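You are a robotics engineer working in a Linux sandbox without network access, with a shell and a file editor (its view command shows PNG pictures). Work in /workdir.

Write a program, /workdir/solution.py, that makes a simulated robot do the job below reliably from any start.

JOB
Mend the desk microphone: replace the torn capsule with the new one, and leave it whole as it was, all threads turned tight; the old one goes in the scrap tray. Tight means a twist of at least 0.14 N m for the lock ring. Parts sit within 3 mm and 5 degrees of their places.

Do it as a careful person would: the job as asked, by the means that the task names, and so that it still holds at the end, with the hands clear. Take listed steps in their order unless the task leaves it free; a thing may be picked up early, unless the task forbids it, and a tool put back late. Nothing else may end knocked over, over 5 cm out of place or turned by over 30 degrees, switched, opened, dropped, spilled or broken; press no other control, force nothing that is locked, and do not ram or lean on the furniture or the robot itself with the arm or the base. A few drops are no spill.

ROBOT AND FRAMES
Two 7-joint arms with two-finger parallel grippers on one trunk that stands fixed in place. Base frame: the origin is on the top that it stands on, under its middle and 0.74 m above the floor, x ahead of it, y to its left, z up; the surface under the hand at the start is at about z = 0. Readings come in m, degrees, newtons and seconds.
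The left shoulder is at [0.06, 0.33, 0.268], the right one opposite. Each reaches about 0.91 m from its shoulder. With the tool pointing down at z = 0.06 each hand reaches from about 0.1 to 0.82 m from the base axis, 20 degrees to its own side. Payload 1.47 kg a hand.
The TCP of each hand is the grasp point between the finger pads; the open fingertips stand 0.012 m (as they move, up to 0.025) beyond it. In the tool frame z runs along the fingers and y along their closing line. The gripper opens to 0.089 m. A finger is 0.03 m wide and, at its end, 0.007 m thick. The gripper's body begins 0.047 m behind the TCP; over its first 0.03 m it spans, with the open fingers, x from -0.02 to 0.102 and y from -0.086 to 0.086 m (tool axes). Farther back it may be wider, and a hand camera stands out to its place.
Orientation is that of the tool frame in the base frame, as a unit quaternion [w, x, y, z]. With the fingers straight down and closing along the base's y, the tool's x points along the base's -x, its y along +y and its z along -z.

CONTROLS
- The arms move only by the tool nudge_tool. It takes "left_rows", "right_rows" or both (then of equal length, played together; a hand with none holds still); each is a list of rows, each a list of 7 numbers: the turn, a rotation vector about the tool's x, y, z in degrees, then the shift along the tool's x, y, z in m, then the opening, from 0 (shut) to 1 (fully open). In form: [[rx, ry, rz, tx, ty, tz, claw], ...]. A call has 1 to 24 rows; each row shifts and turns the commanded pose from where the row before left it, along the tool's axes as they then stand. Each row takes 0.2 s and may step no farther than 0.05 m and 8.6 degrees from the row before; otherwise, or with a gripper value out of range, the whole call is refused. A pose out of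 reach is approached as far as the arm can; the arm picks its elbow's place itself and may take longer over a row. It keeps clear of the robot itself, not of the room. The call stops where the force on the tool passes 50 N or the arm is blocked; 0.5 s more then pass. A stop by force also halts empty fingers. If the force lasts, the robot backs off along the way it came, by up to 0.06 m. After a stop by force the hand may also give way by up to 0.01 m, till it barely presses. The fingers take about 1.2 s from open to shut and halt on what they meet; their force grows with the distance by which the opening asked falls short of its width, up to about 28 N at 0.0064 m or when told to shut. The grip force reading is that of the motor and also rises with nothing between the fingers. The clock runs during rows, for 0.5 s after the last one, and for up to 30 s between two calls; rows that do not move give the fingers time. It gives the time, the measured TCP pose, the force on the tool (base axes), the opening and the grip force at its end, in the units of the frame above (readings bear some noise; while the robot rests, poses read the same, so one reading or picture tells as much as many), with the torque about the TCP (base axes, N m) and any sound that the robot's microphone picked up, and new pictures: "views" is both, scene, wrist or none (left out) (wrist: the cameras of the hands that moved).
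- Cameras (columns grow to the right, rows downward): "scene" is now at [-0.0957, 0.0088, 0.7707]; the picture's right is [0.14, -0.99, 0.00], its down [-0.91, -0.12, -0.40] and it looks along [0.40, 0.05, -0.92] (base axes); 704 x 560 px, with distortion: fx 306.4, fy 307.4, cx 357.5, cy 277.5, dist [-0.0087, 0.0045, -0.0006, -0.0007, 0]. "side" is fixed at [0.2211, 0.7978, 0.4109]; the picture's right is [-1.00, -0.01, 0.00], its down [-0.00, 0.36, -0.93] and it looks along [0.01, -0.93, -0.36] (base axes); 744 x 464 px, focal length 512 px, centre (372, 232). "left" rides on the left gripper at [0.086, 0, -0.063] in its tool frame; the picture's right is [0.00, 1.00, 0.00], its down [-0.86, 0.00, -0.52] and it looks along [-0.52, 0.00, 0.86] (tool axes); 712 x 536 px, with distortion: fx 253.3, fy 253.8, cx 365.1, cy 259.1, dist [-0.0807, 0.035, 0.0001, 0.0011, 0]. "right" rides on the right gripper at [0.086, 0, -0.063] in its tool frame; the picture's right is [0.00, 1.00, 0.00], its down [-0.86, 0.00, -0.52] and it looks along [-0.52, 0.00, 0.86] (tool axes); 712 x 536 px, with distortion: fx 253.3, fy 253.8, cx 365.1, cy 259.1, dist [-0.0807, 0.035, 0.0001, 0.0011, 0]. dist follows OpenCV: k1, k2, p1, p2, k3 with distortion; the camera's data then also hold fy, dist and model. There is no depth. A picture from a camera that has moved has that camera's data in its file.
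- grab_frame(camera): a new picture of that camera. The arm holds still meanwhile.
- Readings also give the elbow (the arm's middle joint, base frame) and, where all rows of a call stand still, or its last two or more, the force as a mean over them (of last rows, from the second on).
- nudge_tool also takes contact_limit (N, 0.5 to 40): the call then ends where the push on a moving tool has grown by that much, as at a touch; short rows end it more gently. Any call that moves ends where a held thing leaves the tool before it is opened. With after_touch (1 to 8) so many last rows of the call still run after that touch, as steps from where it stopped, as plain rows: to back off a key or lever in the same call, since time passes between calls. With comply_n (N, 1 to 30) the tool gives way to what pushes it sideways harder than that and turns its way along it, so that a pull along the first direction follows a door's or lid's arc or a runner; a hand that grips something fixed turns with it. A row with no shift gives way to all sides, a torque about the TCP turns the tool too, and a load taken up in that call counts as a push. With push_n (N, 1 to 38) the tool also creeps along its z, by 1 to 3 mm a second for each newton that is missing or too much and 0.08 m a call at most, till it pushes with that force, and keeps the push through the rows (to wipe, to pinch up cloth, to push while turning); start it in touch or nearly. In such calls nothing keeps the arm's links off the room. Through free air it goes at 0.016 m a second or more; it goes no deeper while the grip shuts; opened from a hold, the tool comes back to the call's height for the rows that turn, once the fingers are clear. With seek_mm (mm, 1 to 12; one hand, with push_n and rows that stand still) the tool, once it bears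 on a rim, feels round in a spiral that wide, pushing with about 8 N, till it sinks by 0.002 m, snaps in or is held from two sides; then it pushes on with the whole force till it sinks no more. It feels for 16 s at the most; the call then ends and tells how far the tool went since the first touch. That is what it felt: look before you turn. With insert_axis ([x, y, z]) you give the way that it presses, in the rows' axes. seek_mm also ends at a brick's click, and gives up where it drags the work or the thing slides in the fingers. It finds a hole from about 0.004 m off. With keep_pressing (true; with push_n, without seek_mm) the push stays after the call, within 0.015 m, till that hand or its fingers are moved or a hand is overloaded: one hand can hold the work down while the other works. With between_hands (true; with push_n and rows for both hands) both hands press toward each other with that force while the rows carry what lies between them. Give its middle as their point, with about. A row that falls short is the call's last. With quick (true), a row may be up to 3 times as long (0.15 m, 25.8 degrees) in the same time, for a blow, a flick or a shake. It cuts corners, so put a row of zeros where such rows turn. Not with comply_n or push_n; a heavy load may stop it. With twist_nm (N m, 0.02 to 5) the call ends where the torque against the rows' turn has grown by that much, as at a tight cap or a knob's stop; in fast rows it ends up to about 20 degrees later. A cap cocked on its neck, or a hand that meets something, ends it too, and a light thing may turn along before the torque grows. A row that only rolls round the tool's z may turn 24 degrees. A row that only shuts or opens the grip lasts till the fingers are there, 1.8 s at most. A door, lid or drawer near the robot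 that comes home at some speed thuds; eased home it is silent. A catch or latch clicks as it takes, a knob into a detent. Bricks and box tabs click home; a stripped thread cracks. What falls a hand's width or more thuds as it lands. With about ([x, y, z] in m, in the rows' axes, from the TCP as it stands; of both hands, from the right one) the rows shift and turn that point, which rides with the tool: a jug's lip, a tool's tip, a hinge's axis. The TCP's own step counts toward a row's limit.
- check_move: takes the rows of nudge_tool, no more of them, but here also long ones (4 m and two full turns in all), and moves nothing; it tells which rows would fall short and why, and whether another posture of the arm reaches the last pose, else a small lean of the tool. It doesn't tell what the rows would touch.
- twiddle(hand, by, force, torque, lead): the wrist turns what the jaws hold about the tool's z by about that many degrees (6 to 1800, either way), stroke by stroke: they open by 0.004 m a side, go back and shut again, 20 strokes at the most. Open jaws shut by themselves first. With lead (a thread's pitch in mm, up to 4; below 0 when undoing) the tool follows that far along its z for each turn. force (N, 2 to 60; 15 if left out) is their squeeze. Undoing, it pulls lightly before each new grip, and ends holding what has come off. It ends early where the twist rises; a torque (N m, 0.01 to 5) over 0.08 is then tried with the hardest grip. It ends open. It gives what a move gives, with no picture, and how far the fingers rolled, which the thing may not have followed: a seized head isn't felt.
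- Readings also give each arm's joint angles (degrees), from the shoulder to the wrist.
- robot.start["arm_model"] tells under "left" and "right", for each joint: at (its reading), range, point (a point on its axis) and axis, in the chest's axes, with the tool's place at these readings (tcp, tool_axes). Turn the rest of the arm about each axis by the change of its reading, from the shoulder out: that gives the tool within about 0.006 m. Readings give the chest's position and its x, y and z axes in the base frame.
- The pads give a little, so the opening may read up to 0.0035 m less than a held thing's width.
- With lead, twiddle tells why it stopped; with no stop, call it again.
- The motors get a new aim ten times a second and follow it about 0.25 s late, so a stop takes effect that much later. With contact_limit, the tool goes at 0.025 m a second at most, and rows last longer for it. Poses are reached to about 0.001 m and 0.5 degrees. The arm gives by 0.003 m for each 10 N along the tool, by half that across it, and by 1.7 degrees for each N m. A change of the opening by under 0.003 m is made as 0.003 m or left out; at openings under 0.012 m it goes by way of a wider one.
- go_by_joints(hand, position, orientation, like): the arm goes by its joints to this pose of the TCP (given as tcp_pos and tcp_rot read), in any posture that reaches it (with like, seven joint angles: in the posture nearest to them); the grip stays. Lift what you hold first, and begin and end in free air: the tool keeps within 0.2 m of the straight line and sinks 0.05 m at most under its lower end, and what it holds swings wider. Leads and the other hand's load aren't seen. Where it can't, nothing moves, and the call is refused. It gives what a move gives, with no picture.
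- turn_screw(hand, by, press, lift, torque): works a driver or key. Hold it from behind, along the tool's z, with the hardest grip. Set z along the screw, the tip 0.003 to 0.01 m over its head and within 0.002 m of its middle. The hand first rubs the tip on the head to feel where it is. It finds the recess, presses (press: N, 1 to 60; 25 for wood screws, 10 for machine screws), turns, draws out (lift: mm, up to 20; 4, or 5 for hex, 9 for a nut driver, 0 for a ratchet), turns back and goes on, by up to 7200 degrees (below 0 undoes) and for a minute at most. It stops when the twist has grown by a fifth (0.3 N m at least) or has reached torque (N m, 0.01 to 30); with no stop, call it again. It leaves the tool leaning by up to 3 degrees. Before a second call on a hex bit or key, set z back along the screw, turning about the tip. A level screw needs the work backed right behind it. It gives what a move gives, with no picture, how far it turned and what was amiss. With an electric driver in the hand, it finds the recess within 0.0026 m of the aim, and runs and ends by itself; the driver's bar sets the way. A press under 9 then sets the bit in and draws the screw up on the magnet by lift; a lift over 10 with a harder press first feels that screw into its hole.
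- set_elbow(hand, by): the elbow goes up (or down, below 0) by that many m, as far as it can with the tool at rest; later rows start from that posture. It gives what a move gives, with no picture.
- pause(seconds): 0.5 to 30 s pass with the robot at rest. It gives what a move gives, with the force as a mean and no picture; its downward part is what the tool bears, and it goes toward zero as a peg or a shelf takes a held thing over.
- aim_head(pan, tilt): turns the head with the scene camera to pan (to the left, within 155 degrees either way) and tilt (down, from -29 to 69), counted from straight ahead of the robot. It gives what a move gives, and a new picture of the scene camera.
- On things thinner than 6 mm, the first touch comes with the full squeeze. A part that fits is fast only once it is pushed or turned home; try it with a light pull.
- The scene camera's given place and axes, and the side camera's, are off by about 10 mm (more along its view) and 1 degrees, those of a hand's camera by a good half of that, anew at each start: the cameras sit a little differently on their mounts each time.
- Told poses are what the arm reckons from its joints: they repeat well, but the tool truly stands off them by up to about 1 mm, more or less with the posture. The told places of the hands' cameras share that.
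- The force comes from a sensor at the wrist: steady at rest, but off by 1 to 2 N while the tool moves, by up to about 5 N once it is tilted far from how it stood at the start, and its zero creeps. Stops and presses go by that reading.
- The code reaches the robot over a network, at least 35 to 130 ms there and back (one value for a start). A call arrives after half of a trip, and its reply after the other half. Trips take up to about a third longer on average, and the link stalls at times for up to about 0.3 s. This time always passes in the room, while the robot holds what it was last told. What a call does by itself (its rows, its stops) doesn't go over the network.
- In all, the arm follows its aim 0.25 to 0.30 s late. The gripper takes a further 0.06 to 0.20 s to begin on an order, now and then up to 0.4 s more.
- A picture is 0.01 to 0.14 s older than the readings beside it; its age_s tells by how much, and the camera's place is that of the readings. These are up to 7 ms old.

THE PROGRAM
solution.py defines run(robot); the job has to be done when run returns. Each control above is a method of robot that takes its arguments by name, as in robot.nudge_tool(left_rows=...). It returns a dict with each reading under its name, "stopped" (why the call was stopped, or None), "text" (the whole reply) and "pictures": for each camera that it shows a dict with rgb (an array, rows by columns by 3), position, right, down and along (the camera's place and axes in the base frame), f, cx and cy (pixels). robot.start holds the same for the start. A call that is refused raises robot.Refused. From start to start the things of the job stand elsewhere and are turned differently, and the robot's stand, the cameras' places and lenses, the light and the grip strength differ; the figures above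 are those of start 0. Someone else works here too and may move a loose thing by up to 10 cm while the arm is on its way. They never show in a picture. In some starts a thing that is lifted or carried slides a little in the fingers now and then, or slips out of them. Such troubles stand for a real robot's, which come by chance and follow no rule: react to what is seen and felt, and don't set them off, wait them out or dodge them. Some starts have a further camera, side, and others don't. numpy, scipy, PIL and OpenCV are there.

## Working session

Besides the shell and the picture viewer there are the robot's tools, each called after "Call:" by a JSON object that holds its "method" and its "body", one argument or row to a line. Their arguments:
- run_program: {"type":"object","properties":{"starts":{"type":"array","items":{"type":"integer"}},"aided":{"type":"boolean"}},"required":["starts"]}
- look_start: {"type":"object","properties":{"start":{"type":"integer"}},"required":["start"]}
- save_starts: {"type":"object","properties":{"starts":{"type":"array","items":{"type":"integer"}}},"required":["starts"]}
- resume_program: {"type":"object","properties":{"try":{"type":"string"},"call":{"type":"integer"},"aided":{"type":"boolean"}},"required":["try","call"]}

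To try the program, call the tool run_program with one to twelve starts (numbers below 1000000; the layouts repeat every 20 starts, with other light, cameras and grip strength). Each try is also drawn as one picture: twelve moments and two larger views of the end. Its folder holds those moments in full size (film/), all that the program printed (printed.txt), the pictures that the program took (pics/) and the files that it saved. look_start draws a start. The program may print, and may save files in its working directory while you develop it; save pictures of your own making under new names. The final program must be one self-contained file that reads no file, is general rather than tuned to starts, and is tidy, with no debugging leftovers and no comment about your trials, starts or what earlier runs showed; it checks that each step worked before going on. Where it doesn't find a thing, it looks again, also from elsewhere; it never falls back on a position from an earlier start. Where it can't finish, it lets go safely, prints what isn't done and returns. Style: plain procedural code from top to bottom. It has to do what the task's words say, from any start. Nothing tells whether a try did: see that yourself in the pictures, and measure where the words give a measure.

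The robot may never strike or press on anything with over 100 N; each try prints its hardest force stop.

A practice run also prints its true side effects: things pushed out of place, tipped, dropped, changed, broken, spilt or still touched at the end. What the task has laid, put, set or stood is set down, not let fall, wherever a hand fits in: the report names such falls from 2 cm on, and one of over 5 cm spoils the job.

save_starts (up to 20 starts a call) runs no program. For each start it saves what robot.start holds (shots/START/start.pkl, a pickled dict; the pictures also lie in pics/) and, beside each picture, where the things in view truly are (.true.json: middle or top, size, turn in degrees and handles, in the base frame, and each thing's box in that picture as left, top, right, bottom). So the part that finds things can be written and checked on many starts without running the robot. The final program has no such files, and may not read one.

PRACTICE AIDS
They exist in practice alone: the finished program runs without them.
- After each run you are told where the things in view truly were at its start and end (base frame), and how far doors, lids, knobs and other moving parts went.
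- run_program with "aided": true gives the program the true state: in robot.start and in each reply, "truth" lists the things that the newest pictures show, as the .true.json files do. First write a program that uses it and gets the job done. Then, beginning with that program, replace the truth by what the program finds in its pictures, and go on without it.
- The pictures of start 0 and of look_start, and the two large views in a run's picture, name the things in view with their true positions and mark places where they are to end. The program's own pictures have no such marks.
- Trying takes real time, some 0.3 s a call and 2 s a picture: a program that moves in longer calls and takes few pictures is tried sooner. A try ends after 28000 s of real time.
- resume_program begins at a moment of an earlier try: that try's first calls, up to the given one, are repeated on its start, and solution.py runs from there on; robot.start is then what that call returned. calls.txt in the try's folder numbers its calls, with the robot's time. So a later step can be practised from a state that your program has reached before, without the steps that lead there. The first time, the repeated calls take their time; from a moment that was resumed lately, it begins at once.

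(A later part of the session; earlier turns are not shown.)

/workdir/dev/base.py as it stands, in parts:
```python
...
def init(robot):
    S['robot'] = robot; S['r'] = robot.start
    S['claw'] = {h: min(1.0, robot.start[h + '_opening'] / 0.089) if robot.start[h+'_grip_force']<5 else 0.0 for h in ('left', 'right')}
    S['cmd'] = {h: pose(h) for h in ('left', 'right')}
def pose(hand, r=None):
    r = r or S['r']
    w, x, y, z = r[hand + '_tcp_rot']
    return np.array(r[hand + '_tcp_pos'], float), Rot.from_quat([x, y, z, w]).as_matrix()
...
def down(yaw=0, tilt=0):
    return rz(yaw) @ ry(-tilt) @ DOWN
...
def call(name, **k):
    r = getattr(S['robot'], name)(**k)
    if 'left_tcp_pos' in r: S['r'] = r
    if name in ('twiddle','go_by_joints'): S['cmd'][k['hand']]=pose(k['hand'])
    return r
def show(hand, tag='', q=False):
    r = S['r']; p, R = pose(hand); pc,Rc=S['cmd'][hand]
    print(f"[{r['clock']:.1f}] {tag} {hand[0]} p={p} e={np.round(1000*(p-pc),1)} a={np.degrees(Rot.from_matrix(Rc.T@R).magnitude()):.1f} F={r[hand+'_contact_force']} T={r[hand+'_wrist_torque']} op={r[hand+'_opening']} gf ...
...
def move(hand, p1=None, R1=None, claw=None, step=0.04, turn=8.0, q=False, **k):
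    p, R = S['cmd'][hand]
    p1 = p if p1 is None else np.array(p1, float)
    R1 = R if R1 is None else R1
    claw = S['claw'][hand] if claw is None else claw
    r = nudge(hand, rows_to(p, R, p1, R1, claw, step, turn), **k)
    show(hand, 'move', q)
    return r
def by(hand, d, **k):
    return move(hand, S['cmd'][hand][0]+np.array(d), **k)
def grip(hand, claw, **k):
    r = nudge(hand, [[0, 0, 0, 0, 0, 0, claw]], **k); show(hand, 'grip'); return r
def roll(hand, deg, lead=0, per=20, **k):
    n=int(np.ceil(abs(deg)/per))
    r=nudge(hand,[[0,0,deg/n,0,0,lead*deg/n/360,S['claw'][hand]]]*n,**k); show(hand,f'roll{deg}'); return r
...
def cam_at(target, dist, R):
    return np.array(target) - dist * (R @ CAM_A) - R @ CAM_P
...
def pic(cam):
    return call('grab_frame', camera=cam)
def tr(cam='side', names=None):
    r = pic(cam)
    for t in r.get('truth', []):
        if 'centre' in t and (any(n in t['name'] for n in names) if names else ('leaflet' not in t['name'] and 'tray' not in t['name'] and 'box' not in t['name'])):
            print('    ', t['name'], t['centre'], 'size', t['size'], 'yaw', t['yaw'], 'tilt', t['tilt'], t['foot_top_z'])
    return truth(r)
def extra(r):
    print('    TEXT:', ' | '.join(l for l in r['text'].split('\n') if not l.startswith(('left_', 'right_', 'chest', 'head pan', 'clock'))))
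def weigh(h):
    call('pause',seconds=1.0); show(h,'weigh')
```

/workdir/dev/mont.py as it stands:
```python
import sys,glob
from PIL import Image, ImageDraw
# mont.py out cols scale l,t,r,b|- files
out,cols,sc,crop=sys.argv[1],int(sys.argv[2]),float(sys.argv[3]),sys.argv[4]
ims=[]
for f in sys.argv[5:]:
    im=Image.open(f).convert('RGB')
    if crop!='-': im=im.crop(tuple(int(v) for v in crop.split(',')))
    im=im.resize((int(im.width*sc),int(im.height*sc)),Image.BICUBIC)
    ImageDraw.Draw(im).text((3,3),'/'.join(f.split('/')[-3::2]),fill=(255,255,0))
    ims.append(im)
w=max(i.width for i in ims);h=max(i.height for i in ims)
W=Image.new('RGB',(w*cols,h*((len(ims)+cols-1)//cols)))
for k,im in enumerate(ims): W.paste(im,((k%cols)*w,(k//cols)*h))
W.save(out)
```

View /workdir/my/m.png

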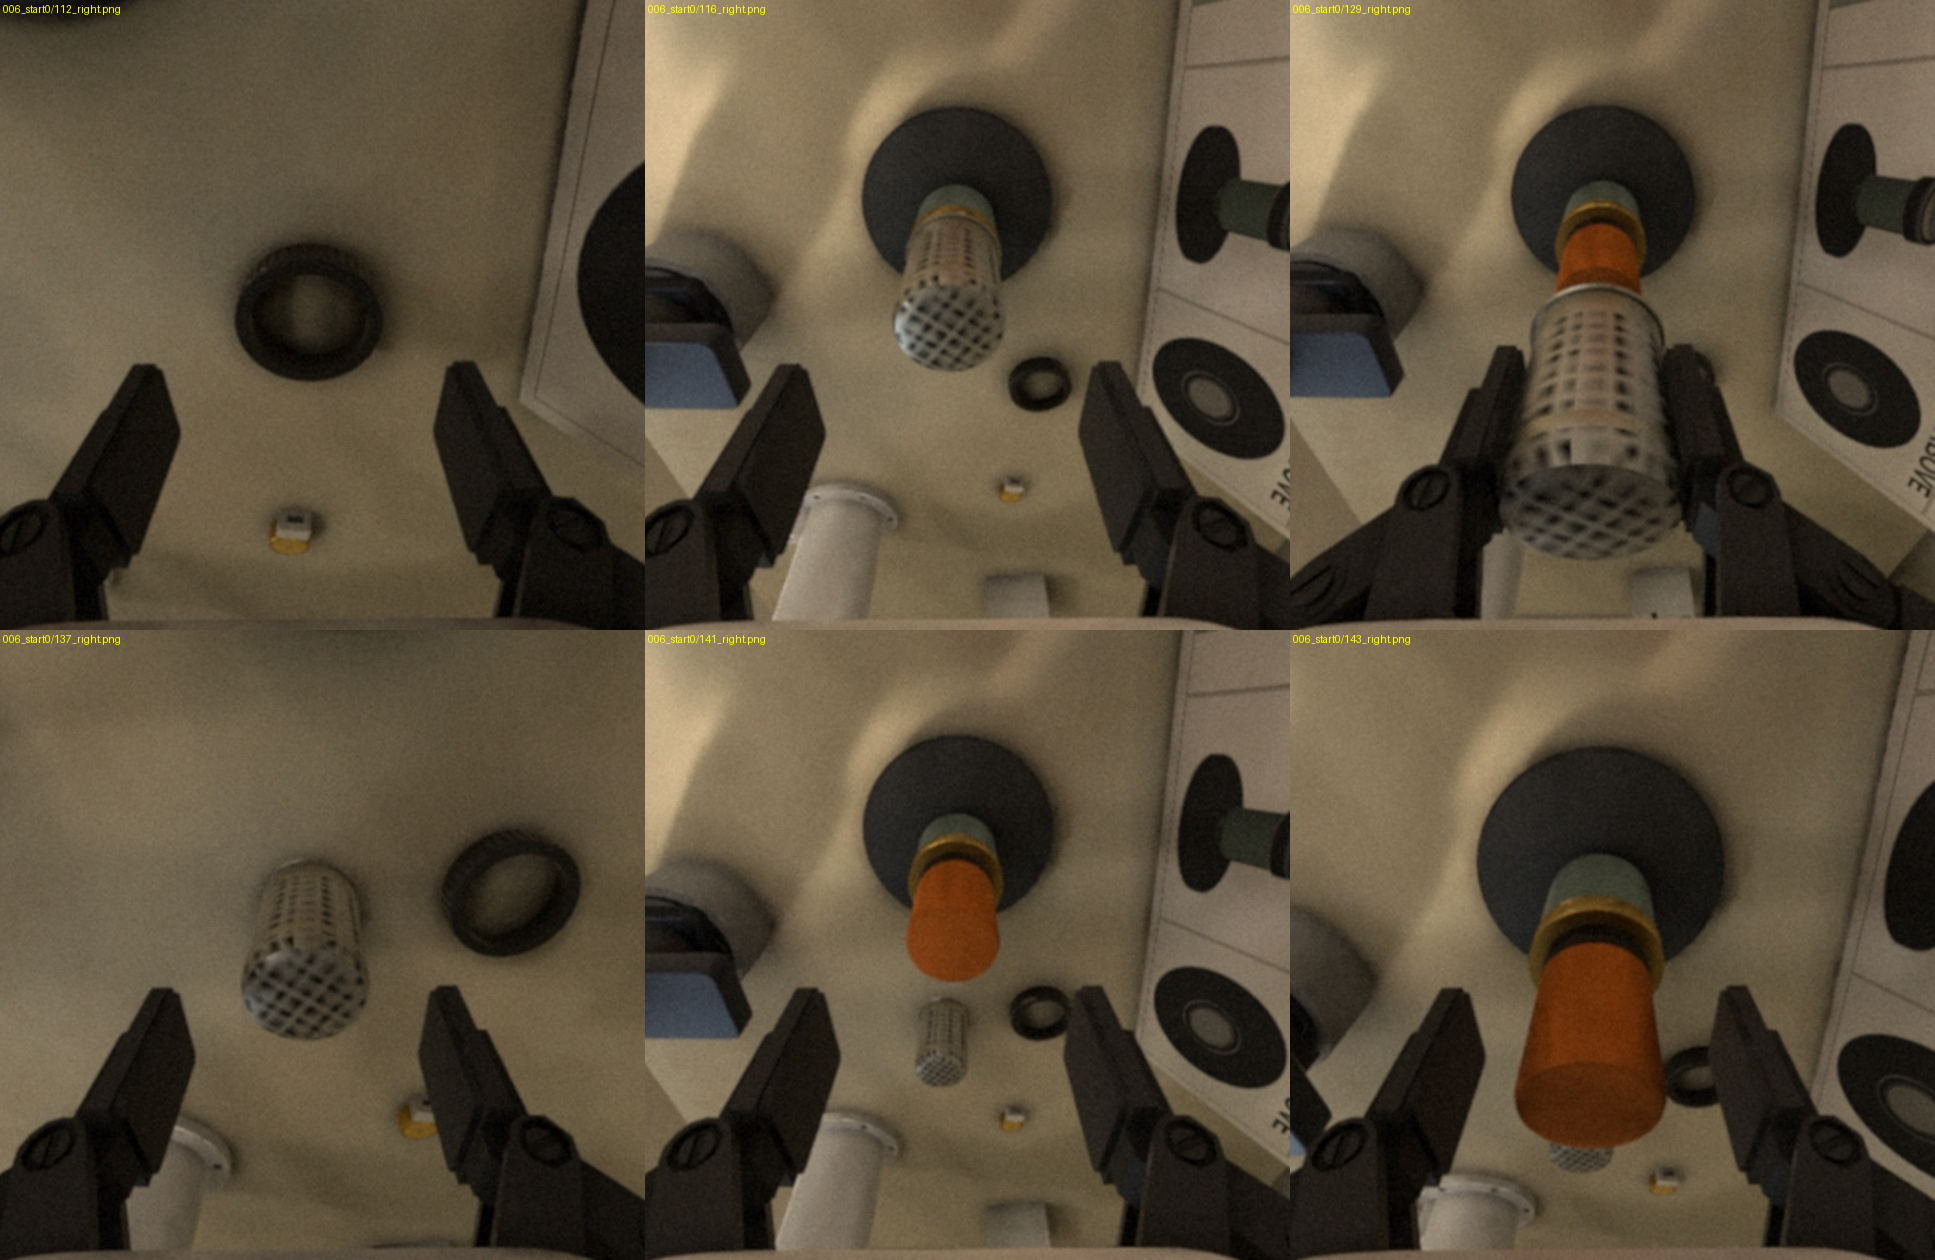

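```bash
cd /workdir; cat > solution.py <<'E'
import sys; sys.path.insert(0,'/workdir/dev')
from base import *
def run(robot):
    init(robot)
    h='right'
    R=down(-90)
    move(h,[0.2055,0.0655,0.128],R)
    for c in (0.46,0.41,0.37): grip(h,c)
    tr(h,['pop'])
    for i in range(5):
        by(h,[0,0,0.002])
    tr(names=['pop'])
    by(h,[0,0,0.07],step=0.01); tr(h,['pop','torn']); weigh(h)
    move(h,[0.28,-0.01,0.21]); move(h,[0.295,-0.01,0.045])
    by(h,[0,0,-0.02],step=0.003,contact_limit=2)
    grip(h,0.7); by(h,[0,0,0.05]); tr(h,['pop']); by(h,[0,0,0.1])
    c=np.array([0.206,0.066,0.115])
    for yaw in (-127,-217,-307):
        move(h,[0.206,0.066,0.18],down(yaw),claw=1.0)
        move(h,[0.206,0.066,0.125],down(yaw),q=True); tr(h,['torn'])
E
```

```text
(no output)
```

Call:
{"method": "resume_program", "body": {
  "try": "006_start0",
  "call": 117,
  "aided": true
}}

```text
start 0: the program ran to its end; ended at 176 s after 30 calls; force stops 0; side effects: none; picture: runs/007_start0/film.png
truly, at the start (base frame, m): microphone body middle [0.206, 0.066, 0.053], turned -37.0 degrees; mesh grille middle [0.206, 0.066, 0.119], turned -37.0 degrees; new capsule middle [0.264, -0.273, 0.007], turned -11.0 degrees; lock ring middle [0.206, 0.066, 0.085], turned -37.0 degrees; scrap tray top [0.225, 0.28, 0.003], turned -90.0 degrees; microphone leaflet middle [0.447, 0.067, 0.133], turned -82.0 degrees; scrap tray middle [0.225, 0.28, 0.013], turned -90.0 degrees
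truly, at the end (base frame, m): microphone body middle [0.206, 0.066, 0.053], turned -37.0 degrees; pop screen middle [0.295, -0.01, 0.025], turned -36.0 degrees; mesh grille middle [0.19, -0.11, 0.033], turned -36.0 degrees; new capsule middle [0.264, -0.273, 0.007], turned -11.0 degrees; lock ring middle [0.28, -0.101, 0.008], turned 172.0 degrees; torn capsule middle [0.206, 0.066, 0.117], turned -37.0 degrees; scrap tray top [0.225, 0.28, 0.003], turned -90.0 degrees; microphone leaflet middle [0.447, 0.067, 0.133], turned -82.0 degrees; scrap tray middle [0.225, 0.28, 0.013], turned -90.0 degrees; silica gel box middle [0.295, 0.62, 0.03], turned -99.0 degrees
 T=[-0.01, -0.04, -0.02] op=0.0367 gf=15.7   
[159.9] move r p=[ 0.2958 -0.0106  0.0453] e=[ 0.8 -0.6  0.3] a=0.2 F=[-0.1, -0.1, -0.4] T=[-0.01, 0.01, -0.01] op=0.0367 gf=15.0   
[161.5] move r p=[ 0.2951 -0.0103  0.0356] e=[0. 0. 0.] a=0.0 F=[0.0, -0.1, 0.3] T=[0.02, -0.01, -0.01] op=0.0367 gf=15.0  stopped in row 5 (right hand): the force on the tool changed by as much as was asked; the  
[162.9] grip r p=[ 0.2951 -0.0103  0.0355] e=[ 0.   0.  -0.1] a=0.0 F=[-0.1, -0.1, 0.1] T=[0.01, -0.01, 0.0] op=0.062 gf=0.1   
[164.1] move r p=[ 0.2953 -0.0099  0.0857] e=[0.2 0.4 0.1] a=0.0 F=[-0.1, 0.0, -0.2] T=[-0.01, -0.01, -0.02] op=0.062 gf=0.1   
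     pop screen [0.295, -0.01, 0.025] size [0.037, 0.037, 0.05] yaw -36.0 tilt 0 [0.0, 0.05]
[165.4] move r p=[ 0.296  -0.0102  0.1858] e=[0.9 0.1 0.2] a=0.2 F=[0.3, 0.3, -0.2] T=[-0.06, 0.06, 0.0] op=0.062 gf=0.2   
[167.0] move r p=[0.2058 0.067  0.1794] e=[-0.2  1.  -0.6] a=0.4 F=[0.0, -0.4, 0.2] T=[0.06, 0.0, -0.02] op=0.0889 gf=0.0   
[168.1] move r p=[0.2071 0.066  0.1251] e=[ 1.1 -0.   0.1] a=0.3 F=[-0.2, -0.1, 0.2] T=[0.02, -0.01, -0.02] op=0.0889 gf=0.0 [-53.0, 0.4, 122.6, 135.5, -0.4, 44.9, 17.1]  
     torn capsule [0.206, 0.066, 0.117] size [0.028, 0.014, 0.038] yaw -37.0 tilt 0 [0.098, 0.136]
[171.2] move r p=[0.2061 0.0663 0.1806] e=[0.1 0.3 0.6] a=0.1 F=[0.1, 0.0, -0.1] T=[0.0, 0.01, -0.01] op=0.0889 gf=0.0   
[172.2] move r p=[0.2065 0.0664 0.1254] e=[0.5 0.4 0.4] a=0.1 F=[-0.1, -0.1, -0.1] T=[0.03, -0.01, -0.01] op=0.0889 gf=0.0 [-58.7, 0.5, 128.4, 135.6, -0.4, 44.7, 106.9]  
     torn capsule [0.206, 0.066, 0.117] size [0.028, 0.014, 0.038] yaw -37.0 tilt 0 [0.098, 0.136]
    TEXT: right hand out of reach, approached as far as the arm can: row 10 (row 10: joint 3, 7 at its end (1 is at the shoulder); short by 0.004 m and 6.0 degrees) | right joints allow a turn about the tool's z of: [0.0, -350.0]
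[175.1] move r p=[0.2076 0.0659 0.1677] e=[0. 0. 0.] a=0.0 F=[-0.1, 0.1, 0.2] T=[-0.02, -0.01, -0.02] op=0.0889 gf=0.0   
    TEXT: right hand out of reach, approached as far as the arm can: row 1 (row 1: joint 3, 7 at its end (1 is at the shoulder); short by 0.012 m and 7.0 degrees) | right joints allow a turn about the tool's z of: [0.0, -350.0]
[175.9] move r p=[0.2084 0.066  0.1657] e=[0. 0. 0.] a=0.0 F=[0.1, -0.2, -0.1] T=[0.01, 0.03, -0.01] op=0.0889 gf=0.0 [-105.5, 4.2, 174.6, 132.5, 0.7, 51.9, 175.1]  
     torn capsule [0.206, 0.066, 0.117] size [0.028, 0.014, 0.038] yaw -37.0 tilt 0 [0.098, 0.136]
```

```bash
cd /workdir; d=$(ls -d runs/* | tail -1); echo $d; cat $d/printed.txt | cut -c1-190 | head -20; tail -1 $d/calls.txt; python3 dev/mont.py my/m.png 3 2.4 230,180,490,430 $(ls $d/pics/*_right.png | grep -v 000_)
```

```text
runs/007_start0
[144.8] move r p=[0.206  0.0654 0.1277] e=[ 0.5 -0.1 -0.3] a=0.2 F=[-0.1, 0.3, 0.0] T=[-0.05, -0.01, -0.01] op=0.0715 gf=0.0   
[146.2] grip r p=[0.206  0.0656 0.1277] e=[ 0.5  0.1 -0.3] a=0.2 F=[0.1, 0.0, 0.2] T=[-0.01, 0.01, 0.0] op=0.0405 gf=0.2   
[147.2] grip r p=[0.206  0.0656 0.1277] e=[ 0.5  0.1 -0.3] a=0.2 F=[0.0, 0.0, 0.2] T=[-0.02, -0.01, -0.01] op=0.0367 gf=1.5   
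[148.7] grip r p=[0.206  0.0656 0.1278] e=[ 0.5  0.1 -0.2] a=0.2 F=[-0.2, 0.0, 0.6] T=[-0.02, -0.02, -0.01] op=0.0367 gf=15.2   
     pop screen [0.206, 0.066, 0.117] size [0.037, 0.037, 0.05] yaw -37.0 tilt 0 [0.092, 0.142]
[149.7] move r p=[0.206  0.0655 0.1302] e=[0.5 0.  0.2] a=0.2 F=[-0.1, -0.1, 0.0] T=[0.02, -0.01, -0.01] op=0.0367 gf=15.7   
[150.5] move r p=[0.2059 0.0657 0.1319] e=[ 0.4  0.2 -0.1] a=0.2 F=[-0.2, 0.2, 0.1] T=[-0.04, -0.02, -0.02] op=0.0367 gf=15.3   
[151.3] move r p=[0.206  0.0659 0.1338] e=[ 0.5  0.4 -0.2] a=0.1 F=[0.0, -0.1, -0.2] T=[0.0, 0.01, -0.01] op=0.0367 gf=15.1   
[152.1] move r p=[0.2057 0.0655 0.1362] e=[0.2 0.  0.2] a=0.1 F=[-0.1, 0.2, -0.2] T=[-0.04, -0.01, 0.0] op=0.0367 gf=15.7   
[152.9] move r p=[0.206  0.0654 0.1381] e=[ 0.5 -0.1  0.1] a=0.2 F=[0.0, 0.1, -0.2] T=[-0.03, 0.0, 0.0] op=0.0367 gf=15.4   
     pop screen [0.206, 0.065, 0.127] size [0.037, 0.037, 0.05] yaw -37.0 tilt 0 [0.102, 0.152]
[155.2] move r p=[0.2061 0.0653 0.2086] e=[ 0.6 -0.2  0.6] a=0.1 F=[-0.1, 0.0, -0.3] T=[-0.02, 0.0, -0.02] op=0.0367 gf=15.2   
     pop screen [0.206, 0.065, 0.198] size [0.037, 0.037, 0.05] yaw -37.0 tilt 0 [0.173, 0.223]
     torn capsule [0.206, 0.066, 0.117] size [0.028, 0.014, 0.038] yaw -37.0 tilt 0 [0.098, 0.136]
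[156.9] weigh r p=[0.2062 0.0654 0.2083] e=[ 0.7 -0.1  0.3] a=0.2 F=[0.0, 0.1, -0.1] T=[-0.03, 0.01, -0.01] op=0.0367 gf=15.1   
[158.2] move r p=[ 0.2803 -0.0106  0.2102] e=[ 0.3 -0.6  0.2] a=0.2 F=[-0.3, 0.0, -0.2] T=[-0.01, -0.04, -0.02] op=0.0367 gf=15.7   
[159.9] move r p=[ 0.2958 -0.0106  0.0453] e=[ 0.8 -0.6  0.3] a=0.2 F=[-0.1, -0.1, -0.4] T=[-0.01, 0.01, -0.01] op=0.0367 gf=15.0   
[161.5] move r p=[ 0.2951 -0.0103  0.0356] e=[0. 0. 0.] a=0.0 F=[0.0, -0.1, 0.3] T=[0.02, -0.01, -0.01] op=0.0367 gf=15.0  stopped in row 5 (right hand): the force on the tool changed by as 
[162.9] grip r p=[ 0.2951 -0.0103  0.0355] e=[ 0.   0.  -0.1] a=0.0 F=[-0.1, -0.1, 0.1] T=[0.01, -0.01, 0.0] op=0.062 gf=0.1   
[164.1] move r p=[ 0.2953 -0.0099  0.0857] e=[0.2 0.4 0.1] a=0.0 F=[-0.1, 0.0, -0.2] T=[-0.01, -0.01, -0.02] op=0.062 gf=0.1   
147 176.0 s grab_frame
```

View /workdir/my/m.png

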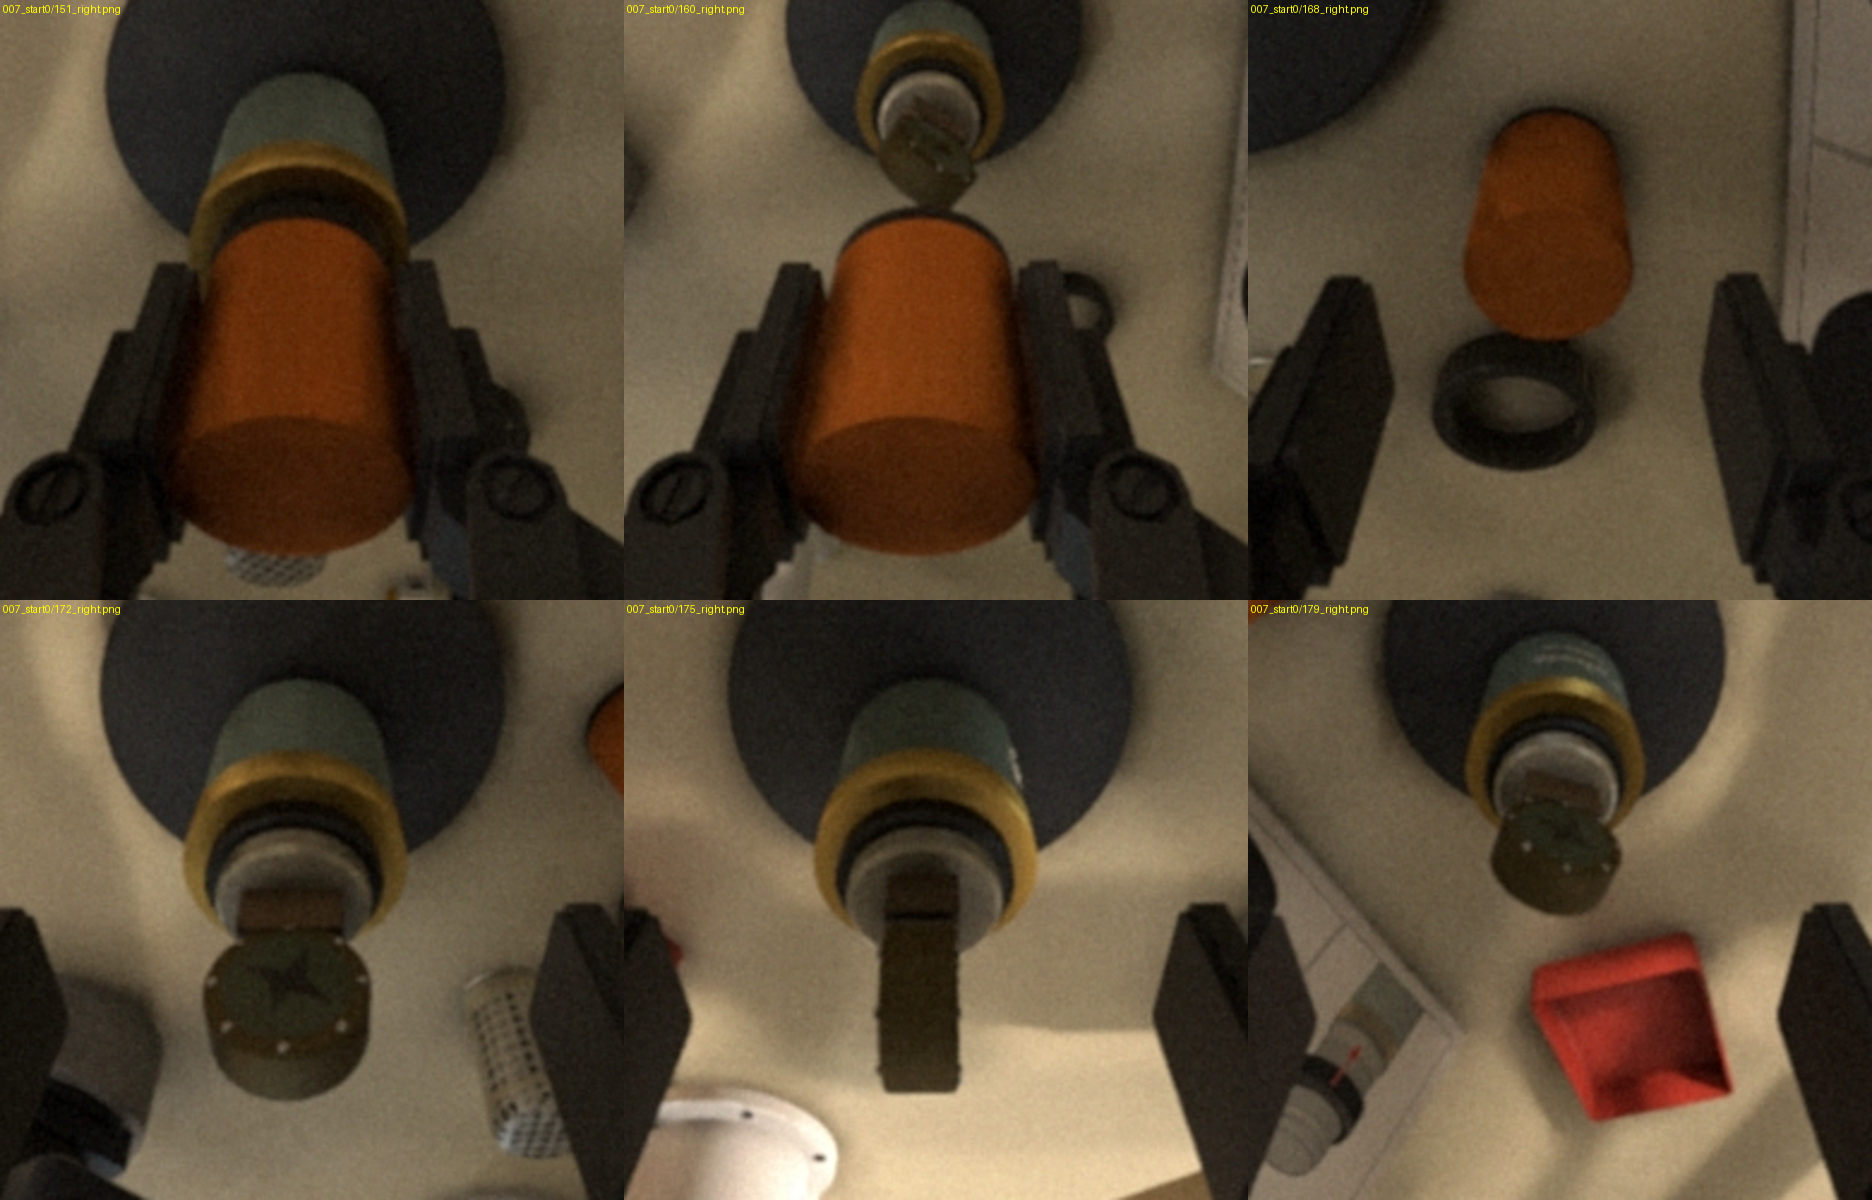

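```bash
cd /workdir; cat runs/007_start0/calls.txt | tail -8; cat > solution.py <<'E'
import sys; sys.path.insert(0,'/workdir/dev')
from base import *
def run(robot):
    init(robot)
    h='right'
    move(h,[0.2055,0.0655,0.135],down(-217),claw=0.4)
    grip(h,0.0); tr(h,['torn'])
    for i in range(14):
        by(h,[0,0,0.0008])
        if i%4==3: tr(names=['torn','body'])
    by(h,[0,0,0.03],step=0.01); tr(h,['body','torn']); weigh(h)
    by(h,[0,0,0.03]); 
    move(h,[0.225,0.28,0.2],q=True); move(h,[0.225,0.28,0.05],q=True)
    by(h,[0,0,-0.02],step=0.003,contact_limit=2)
    grip(h,0.4); by(h,[0,0,0.05]); tr(h,['torn']); by(h,[0,0,0.1])
    for yaw in (-217,-127):
        move(h,[0.206,0.066,0.16],down(yaw),claw=1.0)
        move(h,[0.206,0.066,0.10],down(yaw),q=True); tr(h,['torn'])
    move(h,[0.206,0.066,0.16])
    move(h,cam_at([0.206,0.066,0.1],0.07,down(-127,-20)),down(-127,-20),q=True); pic(h)
E
```

```text
140 168.1 s nudge_tool
141 168.1 s grab_frame
142 171.2 s nudge_tool
143 172.2 s nudge_tool
144 172.3 s grab_frame
145 175.1 s nudge_tool
146 175.9 s nudge_tool
147 176.0 s grab_frame
```

Call:
{"method": "resume_program", "body": {
  "try": "007_start0",
  "call": 144,
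  "aided": true
}}

```text
start 0: the program ran to its end; ended at 209 s after 40 calls; force stops 0; side effects: none; picture: runs/008_start0/film.png
truly, at the start (base frame, m): microphone body middle [0.206, 0.066, 0.053], turned -37.0 degrees; mesh grille middle [0.206, 0.066, 0.119], turned -37.0 degrees; new capsule middle [0.264, -0.273, 0.007], turned -11.0 degrees; lock ring middle [0.206, 0.066, 0.085], turned -37.0 degrees; scrap tray top [0.225, 0.28, 0.003], turned -90.0 degrees; microphone leaflet middle [0.447, 0.067, 0.133], turned -82.0 degrees; scrap tray middle [0.225, 0.28, 0.013], turned -90.0 degrees
truly, at the end (base frame, m): microphone body middle [0.205, 0.064, 0.053], turned -37.0 degrees; pop screen middle [0.295, -0.01, 0.025], turned -36.0 degrees; mesh grille middle [0.19, -0.11, 0.033], turned -36.0 degrees; new capsule middle [0.264, -0.273, 0.007], turned -11.0 degrees; lock ring middle [0.28, -0.101, 0.008], turned 172.0 degrees; torn capsule middle [0.224, 0.28, 0.023], turned -37.0 degrees; scrap tray top [0.225, 0.28, 0.003], turned -90.0 degrees; microphone leaflet middle [0.447, 0.067, 0.133], turned -82.0 degrees; scrap tray middle [0.225, 0.28, 0.013], turned -90.0 degrees; silica gel box middle [0.295, 0.62, 0.03], turned -99.0 degrees
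06] yaw -37.0 tilt 0 [0.0, 0.106]
     torn capsule [0.205, 0.065, 0.158] size [0.028, 0.014, 0.038] yaw -37.0 tilt 0 [0.139, 0.177]
[189.7] weigh r p=[0.2053 0.0657 0.1758] e=[ 0.1 -0.2 -0.4] a=0.2 F=[0.1, 0.1, -0.3] T=[-0.02, 0.03, 0.0] op=0.0121 gf=27.9   
[190.5] move r p=[0.2051 0.0652 0.2061] e=[-0.1 -0.7 -0.1] a=0.2 F=[0.1, 0.0, -0.3] T=[0.01, 0.04, -0.02] op=0.0121 gf=27.9   
[192.5] move r p=[0.2245 0.2804 0.2001] e=[-0.5  0.4  0.1] a=0.2 F=[0.1, -0.2, -0.2] T=[0.03, 0.02, 0.0] op=0.0121 gf=27.6 [-79.3, -39.7, 140.8, 73.6, 24.8, 75.2, 99.0]  
[193.9] move r p=[0.2253 0.2808 0.0511] e=[0.3 0.8 1.1] a=0.3 F=[0.3, 0.3, -0.1] T=[-0.06, 0.03, -0.01] op=0.0121 gf=28.0 [-80.0, -49.0, 145.4, 83.4, 30.7, 57.2, 95.1]  
[195.6] move r p=[0.2247 0.2806 0.0408] e=[0. 0. 0.] a=0.0 F=[-0.1, 0.3, 0.4] T=[0.0, 0.01, 0.0] op=0.0121 gf=27.9  stopped in row 5 (right hand): the force on the tool changed by as much as was asked; the  
[197.0] grip r p=[0.2247 0.2806 0.0407] e=[ 0.   0.  -0.1] a=0.0 F=[0.0, 0.2, 0.3] T=[-0.03, 0.01, 0.0] op=0.0361 gf=0.0   
[198.1] move r p=[0.2243 0.2804 0.091 ] e=[-0.4 -0.2  0.2] a=0.0 F=[-0.3, 0.1, -0.2] T=[-0.01, -0.03, -0.01] op=0.0361 gf=0.1   
     torn capsule [0.224, 0.28, 0.023] size [0.028, 0.014, 0.038] yaw -37.0 tilt 0 [0.004, 0.042]
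[199.6] move r p=[0.2246 0.2808 0.1911] e=[-0.1  0.2  0.3] a=0.0 F=[0.0, 0.0, 0.1] T=[-0.01, 0.0, -0.01] op=0.0361 gf=0.0   
[201.6] move r p=[0.2059 0.0654 0.1593] e=[-0.1 -0.6 -0.7] a=0.4 F=[-0.3, 0.1, 0.2] T=[-0.01, -0.02, -0.01] op=0.0884 gf=0.1   
[202.6] move r p=[0.2068 0.0653 0.1002] e=[ 0.8 -0.7  0.2] a=0.5 F=[-0.2, -0.2, 0.2] T=[0.03, -0.02, 0.0] op=0.0884 gf=0.1 [-55.3, -4.8, 124.9, 136.8, 6.0, 40.8, 101.9]  
     torn capsule [0.224, 0.28, 0.023] size [0.028, 0.014, 0.038] yaw -37.0 tilt 0 [0.004, 0.042]
[205.7] move r p=[0.2066 0.0659 0.1605] e=[ 0.6 -0.1  0.5] a=0.3 F=[0.1, 0.2, -0.2] T=[-0.02, 0.03, -0.01] op=0.0884 gf=0.1   
[206.7] move r p=[0.2065 0.0659 0.1007] e=[ 0.5 -0.1  0.7] a=0.3 F=[0.1, 0.2, 0.0] T=[-0.03, 0.01, -0.01] op=0.0884 gf=0.0 [-53.1, -4.8, 122.9, 137.0, 6.0, 40.6, 12.2]  
     torn capsule [0.224, 0.28, 0.023] size [0.028, 0.014, 0.038] yaw -37.0 tilt 0 [0.004, 0.042]
[207.8] move r p=[0.2058 0.0659 0.1602] e=[-0.2 -0.1  0.2] a=0.2 F=[0.1, 0.2, 0.0] T=[-0.03, 0.03, -0.02] op=0.0884 gf=0.0   
[209.0] move r p=[0.1791 0.029  0.0801] e=[ 0.5 -0.6  0. ] a=0.1 F=[0.5, 0.0, 0.1] T=[-0.01, 0.09, 0.01] op=0.0884 gf=0.1 [-71.0, 9.6, 137.1, 158.9, -52.1, 13.6, 61.7]
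```

```bash
cd /workdir; d=$(ls -d runs/* | tail -1); echo $d; cat $d/printed.txt | cut -c1-190 | head -26; tail -1 $d/calls.txt; python3 dev/mont.py my/m.png 3 2.4 230,180,490,430 $(ls $d/pics/*_right.png | grep -v 000_)
```

```text
runs/008_start0
[173.6] move r p=[0.2061 0.0653 0.1347] e=[ 0.6 -0.2 -0.3] a=0.4 F=[0.2, -0.2, -0.1] T=[0.04, 0.04, 0.0] op=0.0352 gf=0.0   
[175.1] grip r p=[0.2062 0.0656 0.1349] e=[ 0.7  0.1 -0.1] a=0.2 F=[2.8, 0.6, -0.1] T=[0.06, 0.01, 0.07] op=0.0121 gf=28.0   
     torn capsule [0.206, 0.066, 0.117] size [0.028, 0.014, 0.038] yaw -37.0 tilt 0 [0.098, 0.136]
[176.0] move r p=[0.2062 0.0656 0.1349] e=[ 0.7  0.1 -0.9] a=0.2 F=[3.0, 2.2, -0.2] T=[0.04, -0.06, 0.06] op=0.0121 gf=27.4   
[176.8] move r p=[0.2062 0.0656 0.1349] e=[ 0.7  0.1 -1.7] a=0.2 F=[3.5, 3.5, -2.6] T=[0.05, -0.05, 0.04] op=0.0121 gf=28.1   
[177.6] move r p=[0.2062 0.0655 0.1349] e=[ 0.7  0.  -2.5] a=0.2 F=[3.3, 3.4, -2.4] T=[0.05, -0.06, 0.01] op=0.0121 gf=27.9   
[178.4] move r p=[0.2062 0.0655 0.1349] e=[ 0.7  0.  -3.3] a=0.4 F=[3.8, 5.2, -5.6] T=[0.06, -0.05, 0.02] op=0.0121 gf=28.4   
     microphone body [0.206, 0.065, 0.053] size [0.132, 0.132, 0.106] yaw -37.0 tilt 0 [0.0, 0.106]
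     torn capsule [0.206, 0.065, 0.117] size [0.028, 0.014, 0.038] yaw -37.0 tilt 0 [0.098, 0.136]
    TEXT: right joints allow a turn about the tool's z of: [60.0, -320.0]
[179.3] move r p=[0.2061 0.0654 0.135 ] e=[0. 0. 0.] a=0.0 F=[4.3, 5.8, -7.3] T=[0.14, -0.04, 0.0] op=0.0121 gf=28.0   
[180.1] move r p=[0.206  0.0649 0.1352] e=[-0.1 -0.5 -0.6] a=0.0 F=[3.8, 5.8, -9.1] T=[0.23, -0.08, 0.01] op=0.0121 gf=28.1   
[180.9] move r p=[0.206  0.0649 0.1352] e=[-0.1 -0.5 -1.4] a=0.0 F=[3.8, 6.1, -9.0] T=[0.16, -0.09, 0.0] op=0.0121 gf=27.8   
[181.7] move r p=[0.2058 0.0646 0.1354] e=[-0.3 -0.8 -2. ] a=0.1 F=[3.9, 5.3, -10.9] T=[0.18, -0.13, -0.01] op=0.0121 gf=27.8   
     microphone body [0.205, 0.065, 0.053] size [0.132, 0.132, 0.106] yaw -37.0 tilt 0 [0.0, 0.107]
     torn capsule [0.205, 0.065, 0.117] size [0.028, 0.014, 0.038] yaw -37.0 tilt 0 [0.099, 0.136]
[182.7] move r p=[0.2057 0.0639 0.1354] e=[-0.4 -1.5 -2.8] a=0.2 F=[2.4, 5.0, -12.6] T=[0.23, -0.09, 0.0] op=0.0121 gf=28.2   
[183.5] move r p=[0.2057 0.064  0.1354] e=[-0.4 -1.4 -3.6] a=0.2 F=[2.1, 4.9, -12.8] T=[0.23, -0.14, -0.01] op=0.0121 gf=28.3   
[184.3] move r p=[0.2048 0.0659 0.1432] e=[-1.3  0.5  3.4] a=0.4 F=[-0.1, 0.1, -0.5] T=[-0.03, 0.01, -0.01] op=0.0121 gf=28.2   ['heard: pop']
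[185.1] move r p=[0.2052 0.0657 0.1444] e=[-0.9  0.3  3.8] a=0.2 F=[0.1, -0.1, -0.6] T=[0.0, 0.01, 0.0] op=0.0121 gf=27.9   
     microphone body [0.205, 0.064, 0.053] size [0.132, 0.132, 0.106] yaw -37.0 tilt 0 [0.0, 0.106]
     torn capsule [0.205, 0.065, 0.126] size [0.028, 0.014, 0.038] yaw -37.0 tilt 0 [0.108, 0.145]
[186.0] move r p=[0.2052 0.0657 0.145 ] e=[-0.9  0.3  3.6] a=0.2 F=[0.3, 0.0, -0.3] T=[0.01, 0.04, -0.01] op=0.0121 gf=28.0   
    TEXT: right joints allow a turn about the tool's z of: [60.0, -320.0]
[186.8] move r p=[0.2052 0.0659 0.1462] e=[0. 0. 0.] a=0.0 F=[0.1, 0.0, -0.4] T=[-0.01, 0.03, -0.01] op=0.0121 gf=27.5   
[188.0] move r p=[0.2053 0.0657 0.1759] e=[ 0.1 -0.2 -0.3] a=0.2 F=[0.0, -0.2, -0.3] T=[0.03, 0.0, -0.01] op=0.0121 gf=27.7   
184 209.1 s grab_frame
```

View /workdir/my/m.png

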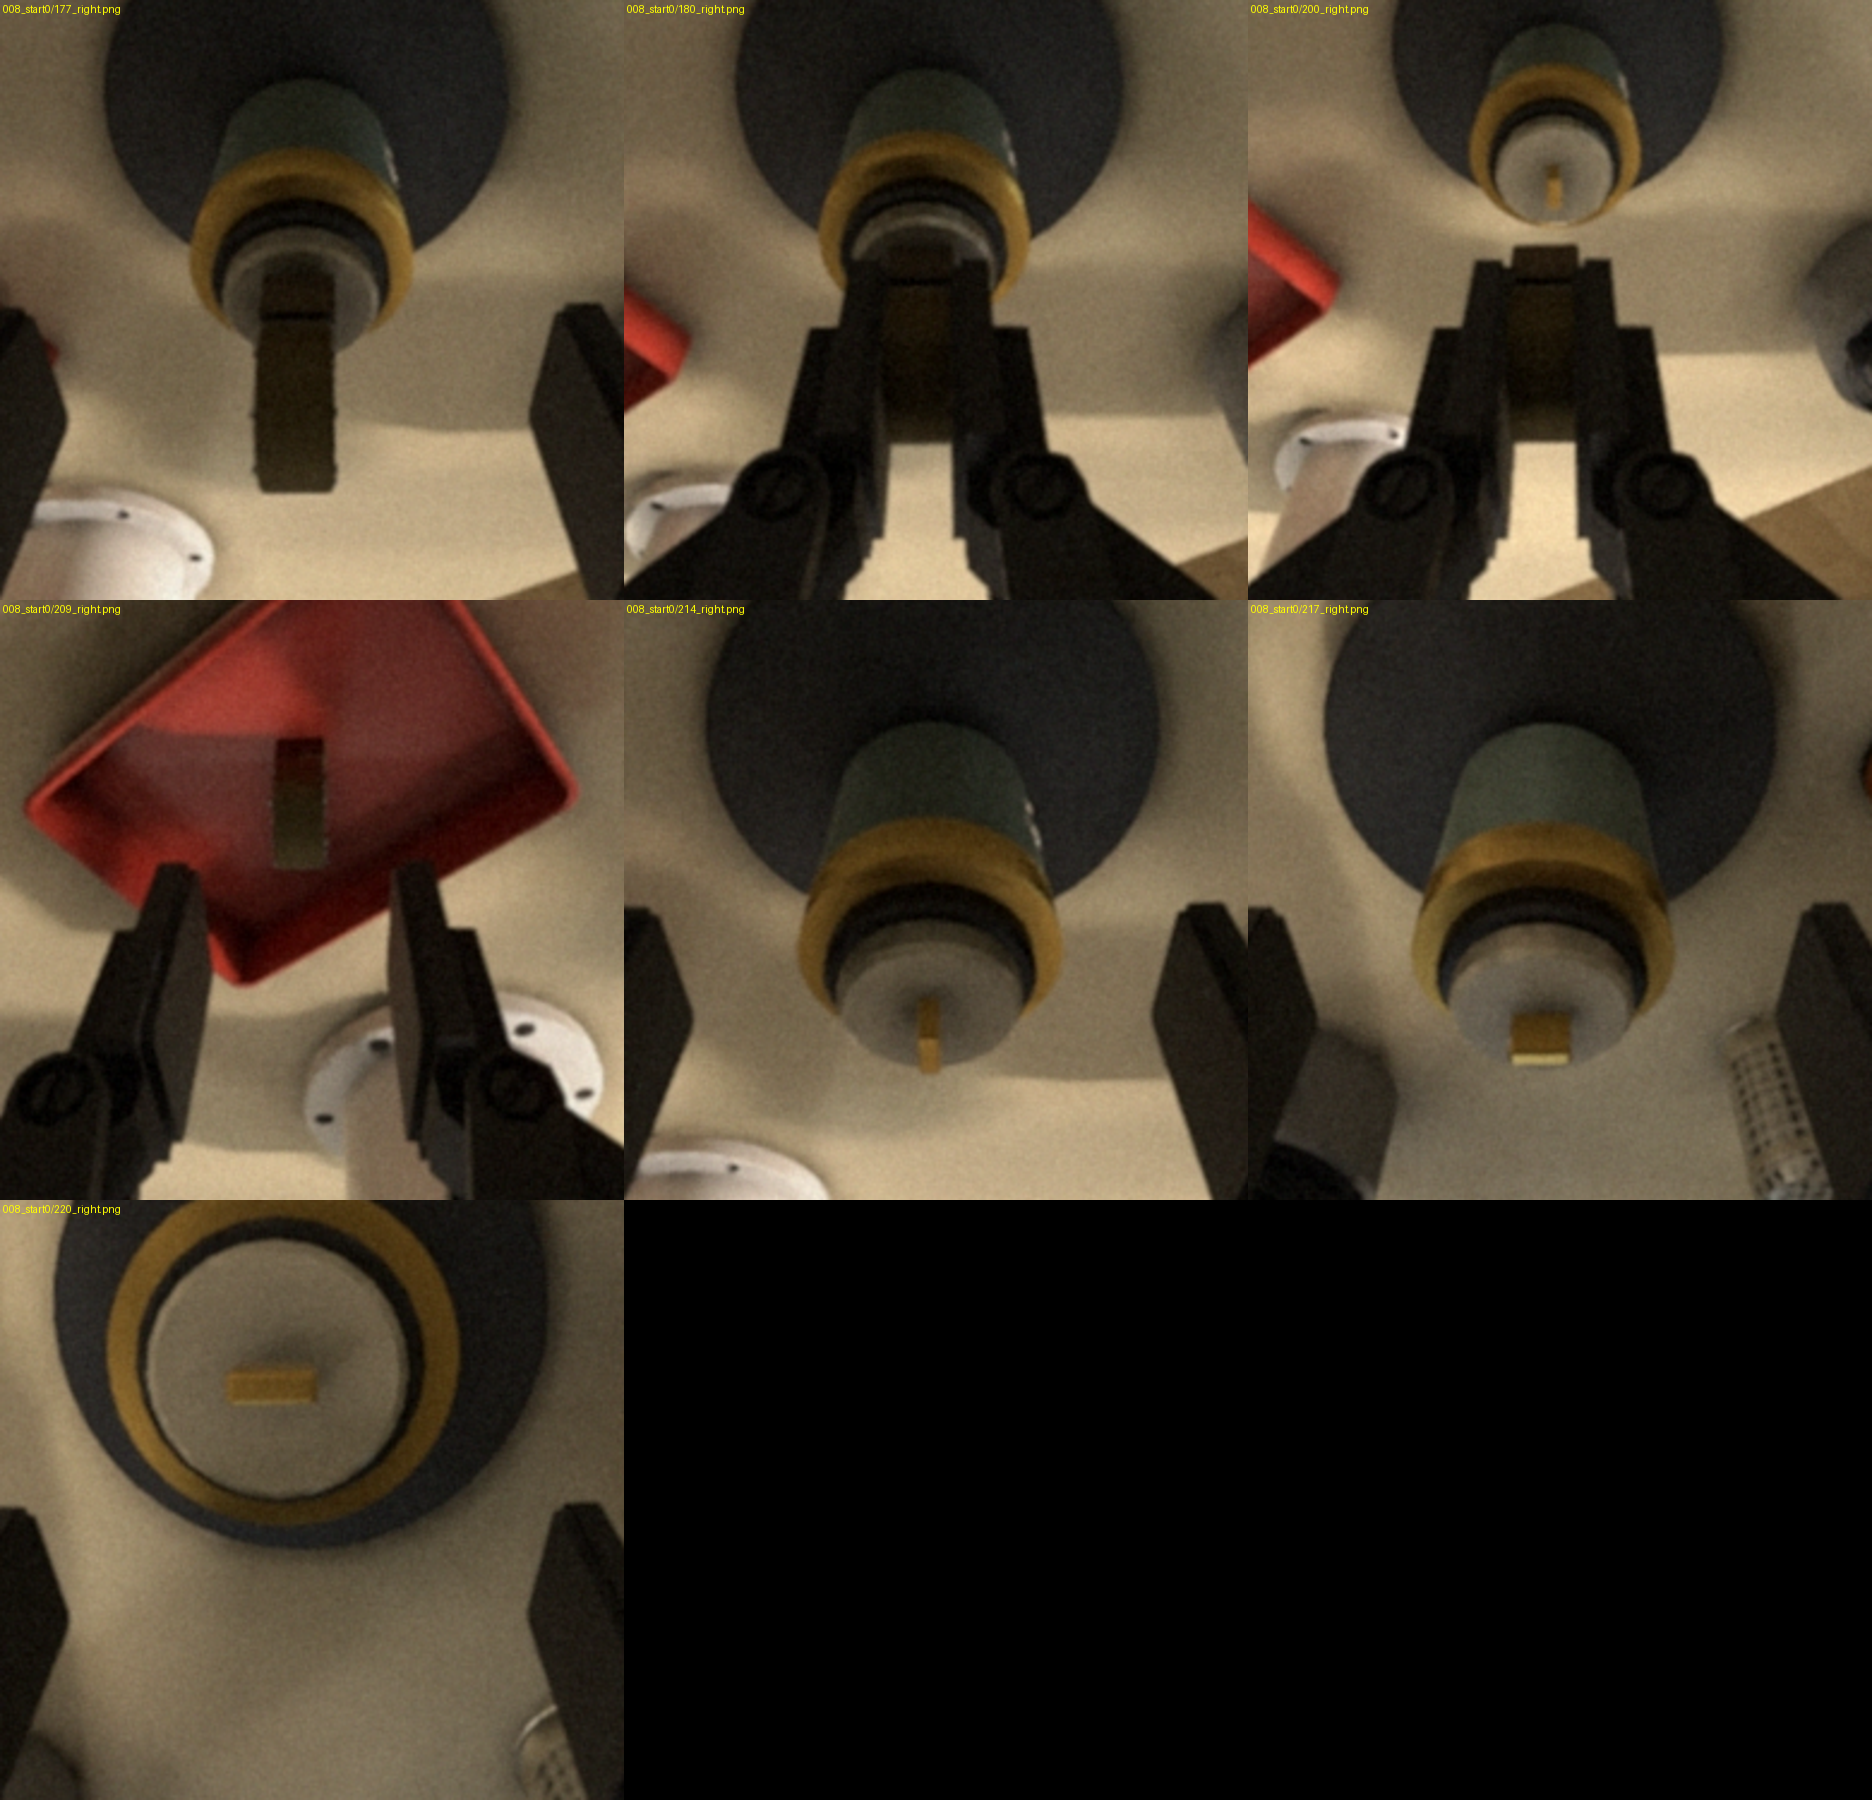

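```bash
cd /workdir
cat > solution.py <<'E'
import sys; sys.path.insert(0,'/workdir/dev')
from base import *
def run(robot):
    init(robot)
    h='right'
    by(h,[0,0,0.08])
    move(h,[0.205,0.0645,0.16],down(-127))
    move(h,[0.205,0.0645,0.075],claw=0.8)
    grip(h,0.0)
    for i in range(4):
        by(h,[0,0,0.003])
    weigh(h); tr(names=['body'])
    by(h,[0,0,-0.012],step=0.002)
    roll(h,4); roll(h,4); roll(h,-4);roll(h,-4); tr(names=['body'])
    grip(h,0.8); by(h,[0,0,0.12])
    for like in ([70,0,0,130,0,60,0],[30,0,40,130,0,60,0],[130,-40,-70,130,-40,60,0]):
        p,R=pose(h); q=Rot.from_matrix(R).as_quat(); 
        r=call('go_by_joints',hand=h,position=[0.3,-0.15,0.25],orientation=[q[3],*q[:3]],like=like); show(h,'gbj',True); extra(r); print(r['right_elbow'])
        by(h,[0,0,-0.05],q=True); by(h,[0,0.1,0],q=True); roll(h,90); roll(h,-90); show(h,'',True)
    r=call('check_move',right_rows=[[0,0,0,0.1,0,0,1.0],[0,0,300,0,0,0,1.0]]); print({k:v for k,v in r.items() if k not in('pictures','truth')})
    r=call('check_move',right_rows=[[0,0,0,0.01,0,0,1.0]]); print({k:v for k,v in r.items() if k not in('pictures','truth')})
    r=call('check_move',right_rows=[[0,0,0,0,0,0.3,1.0]]); print({k:v for k,v in r.items() if k not in('pictures','truth')})
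E
```

```text
(no output)
```

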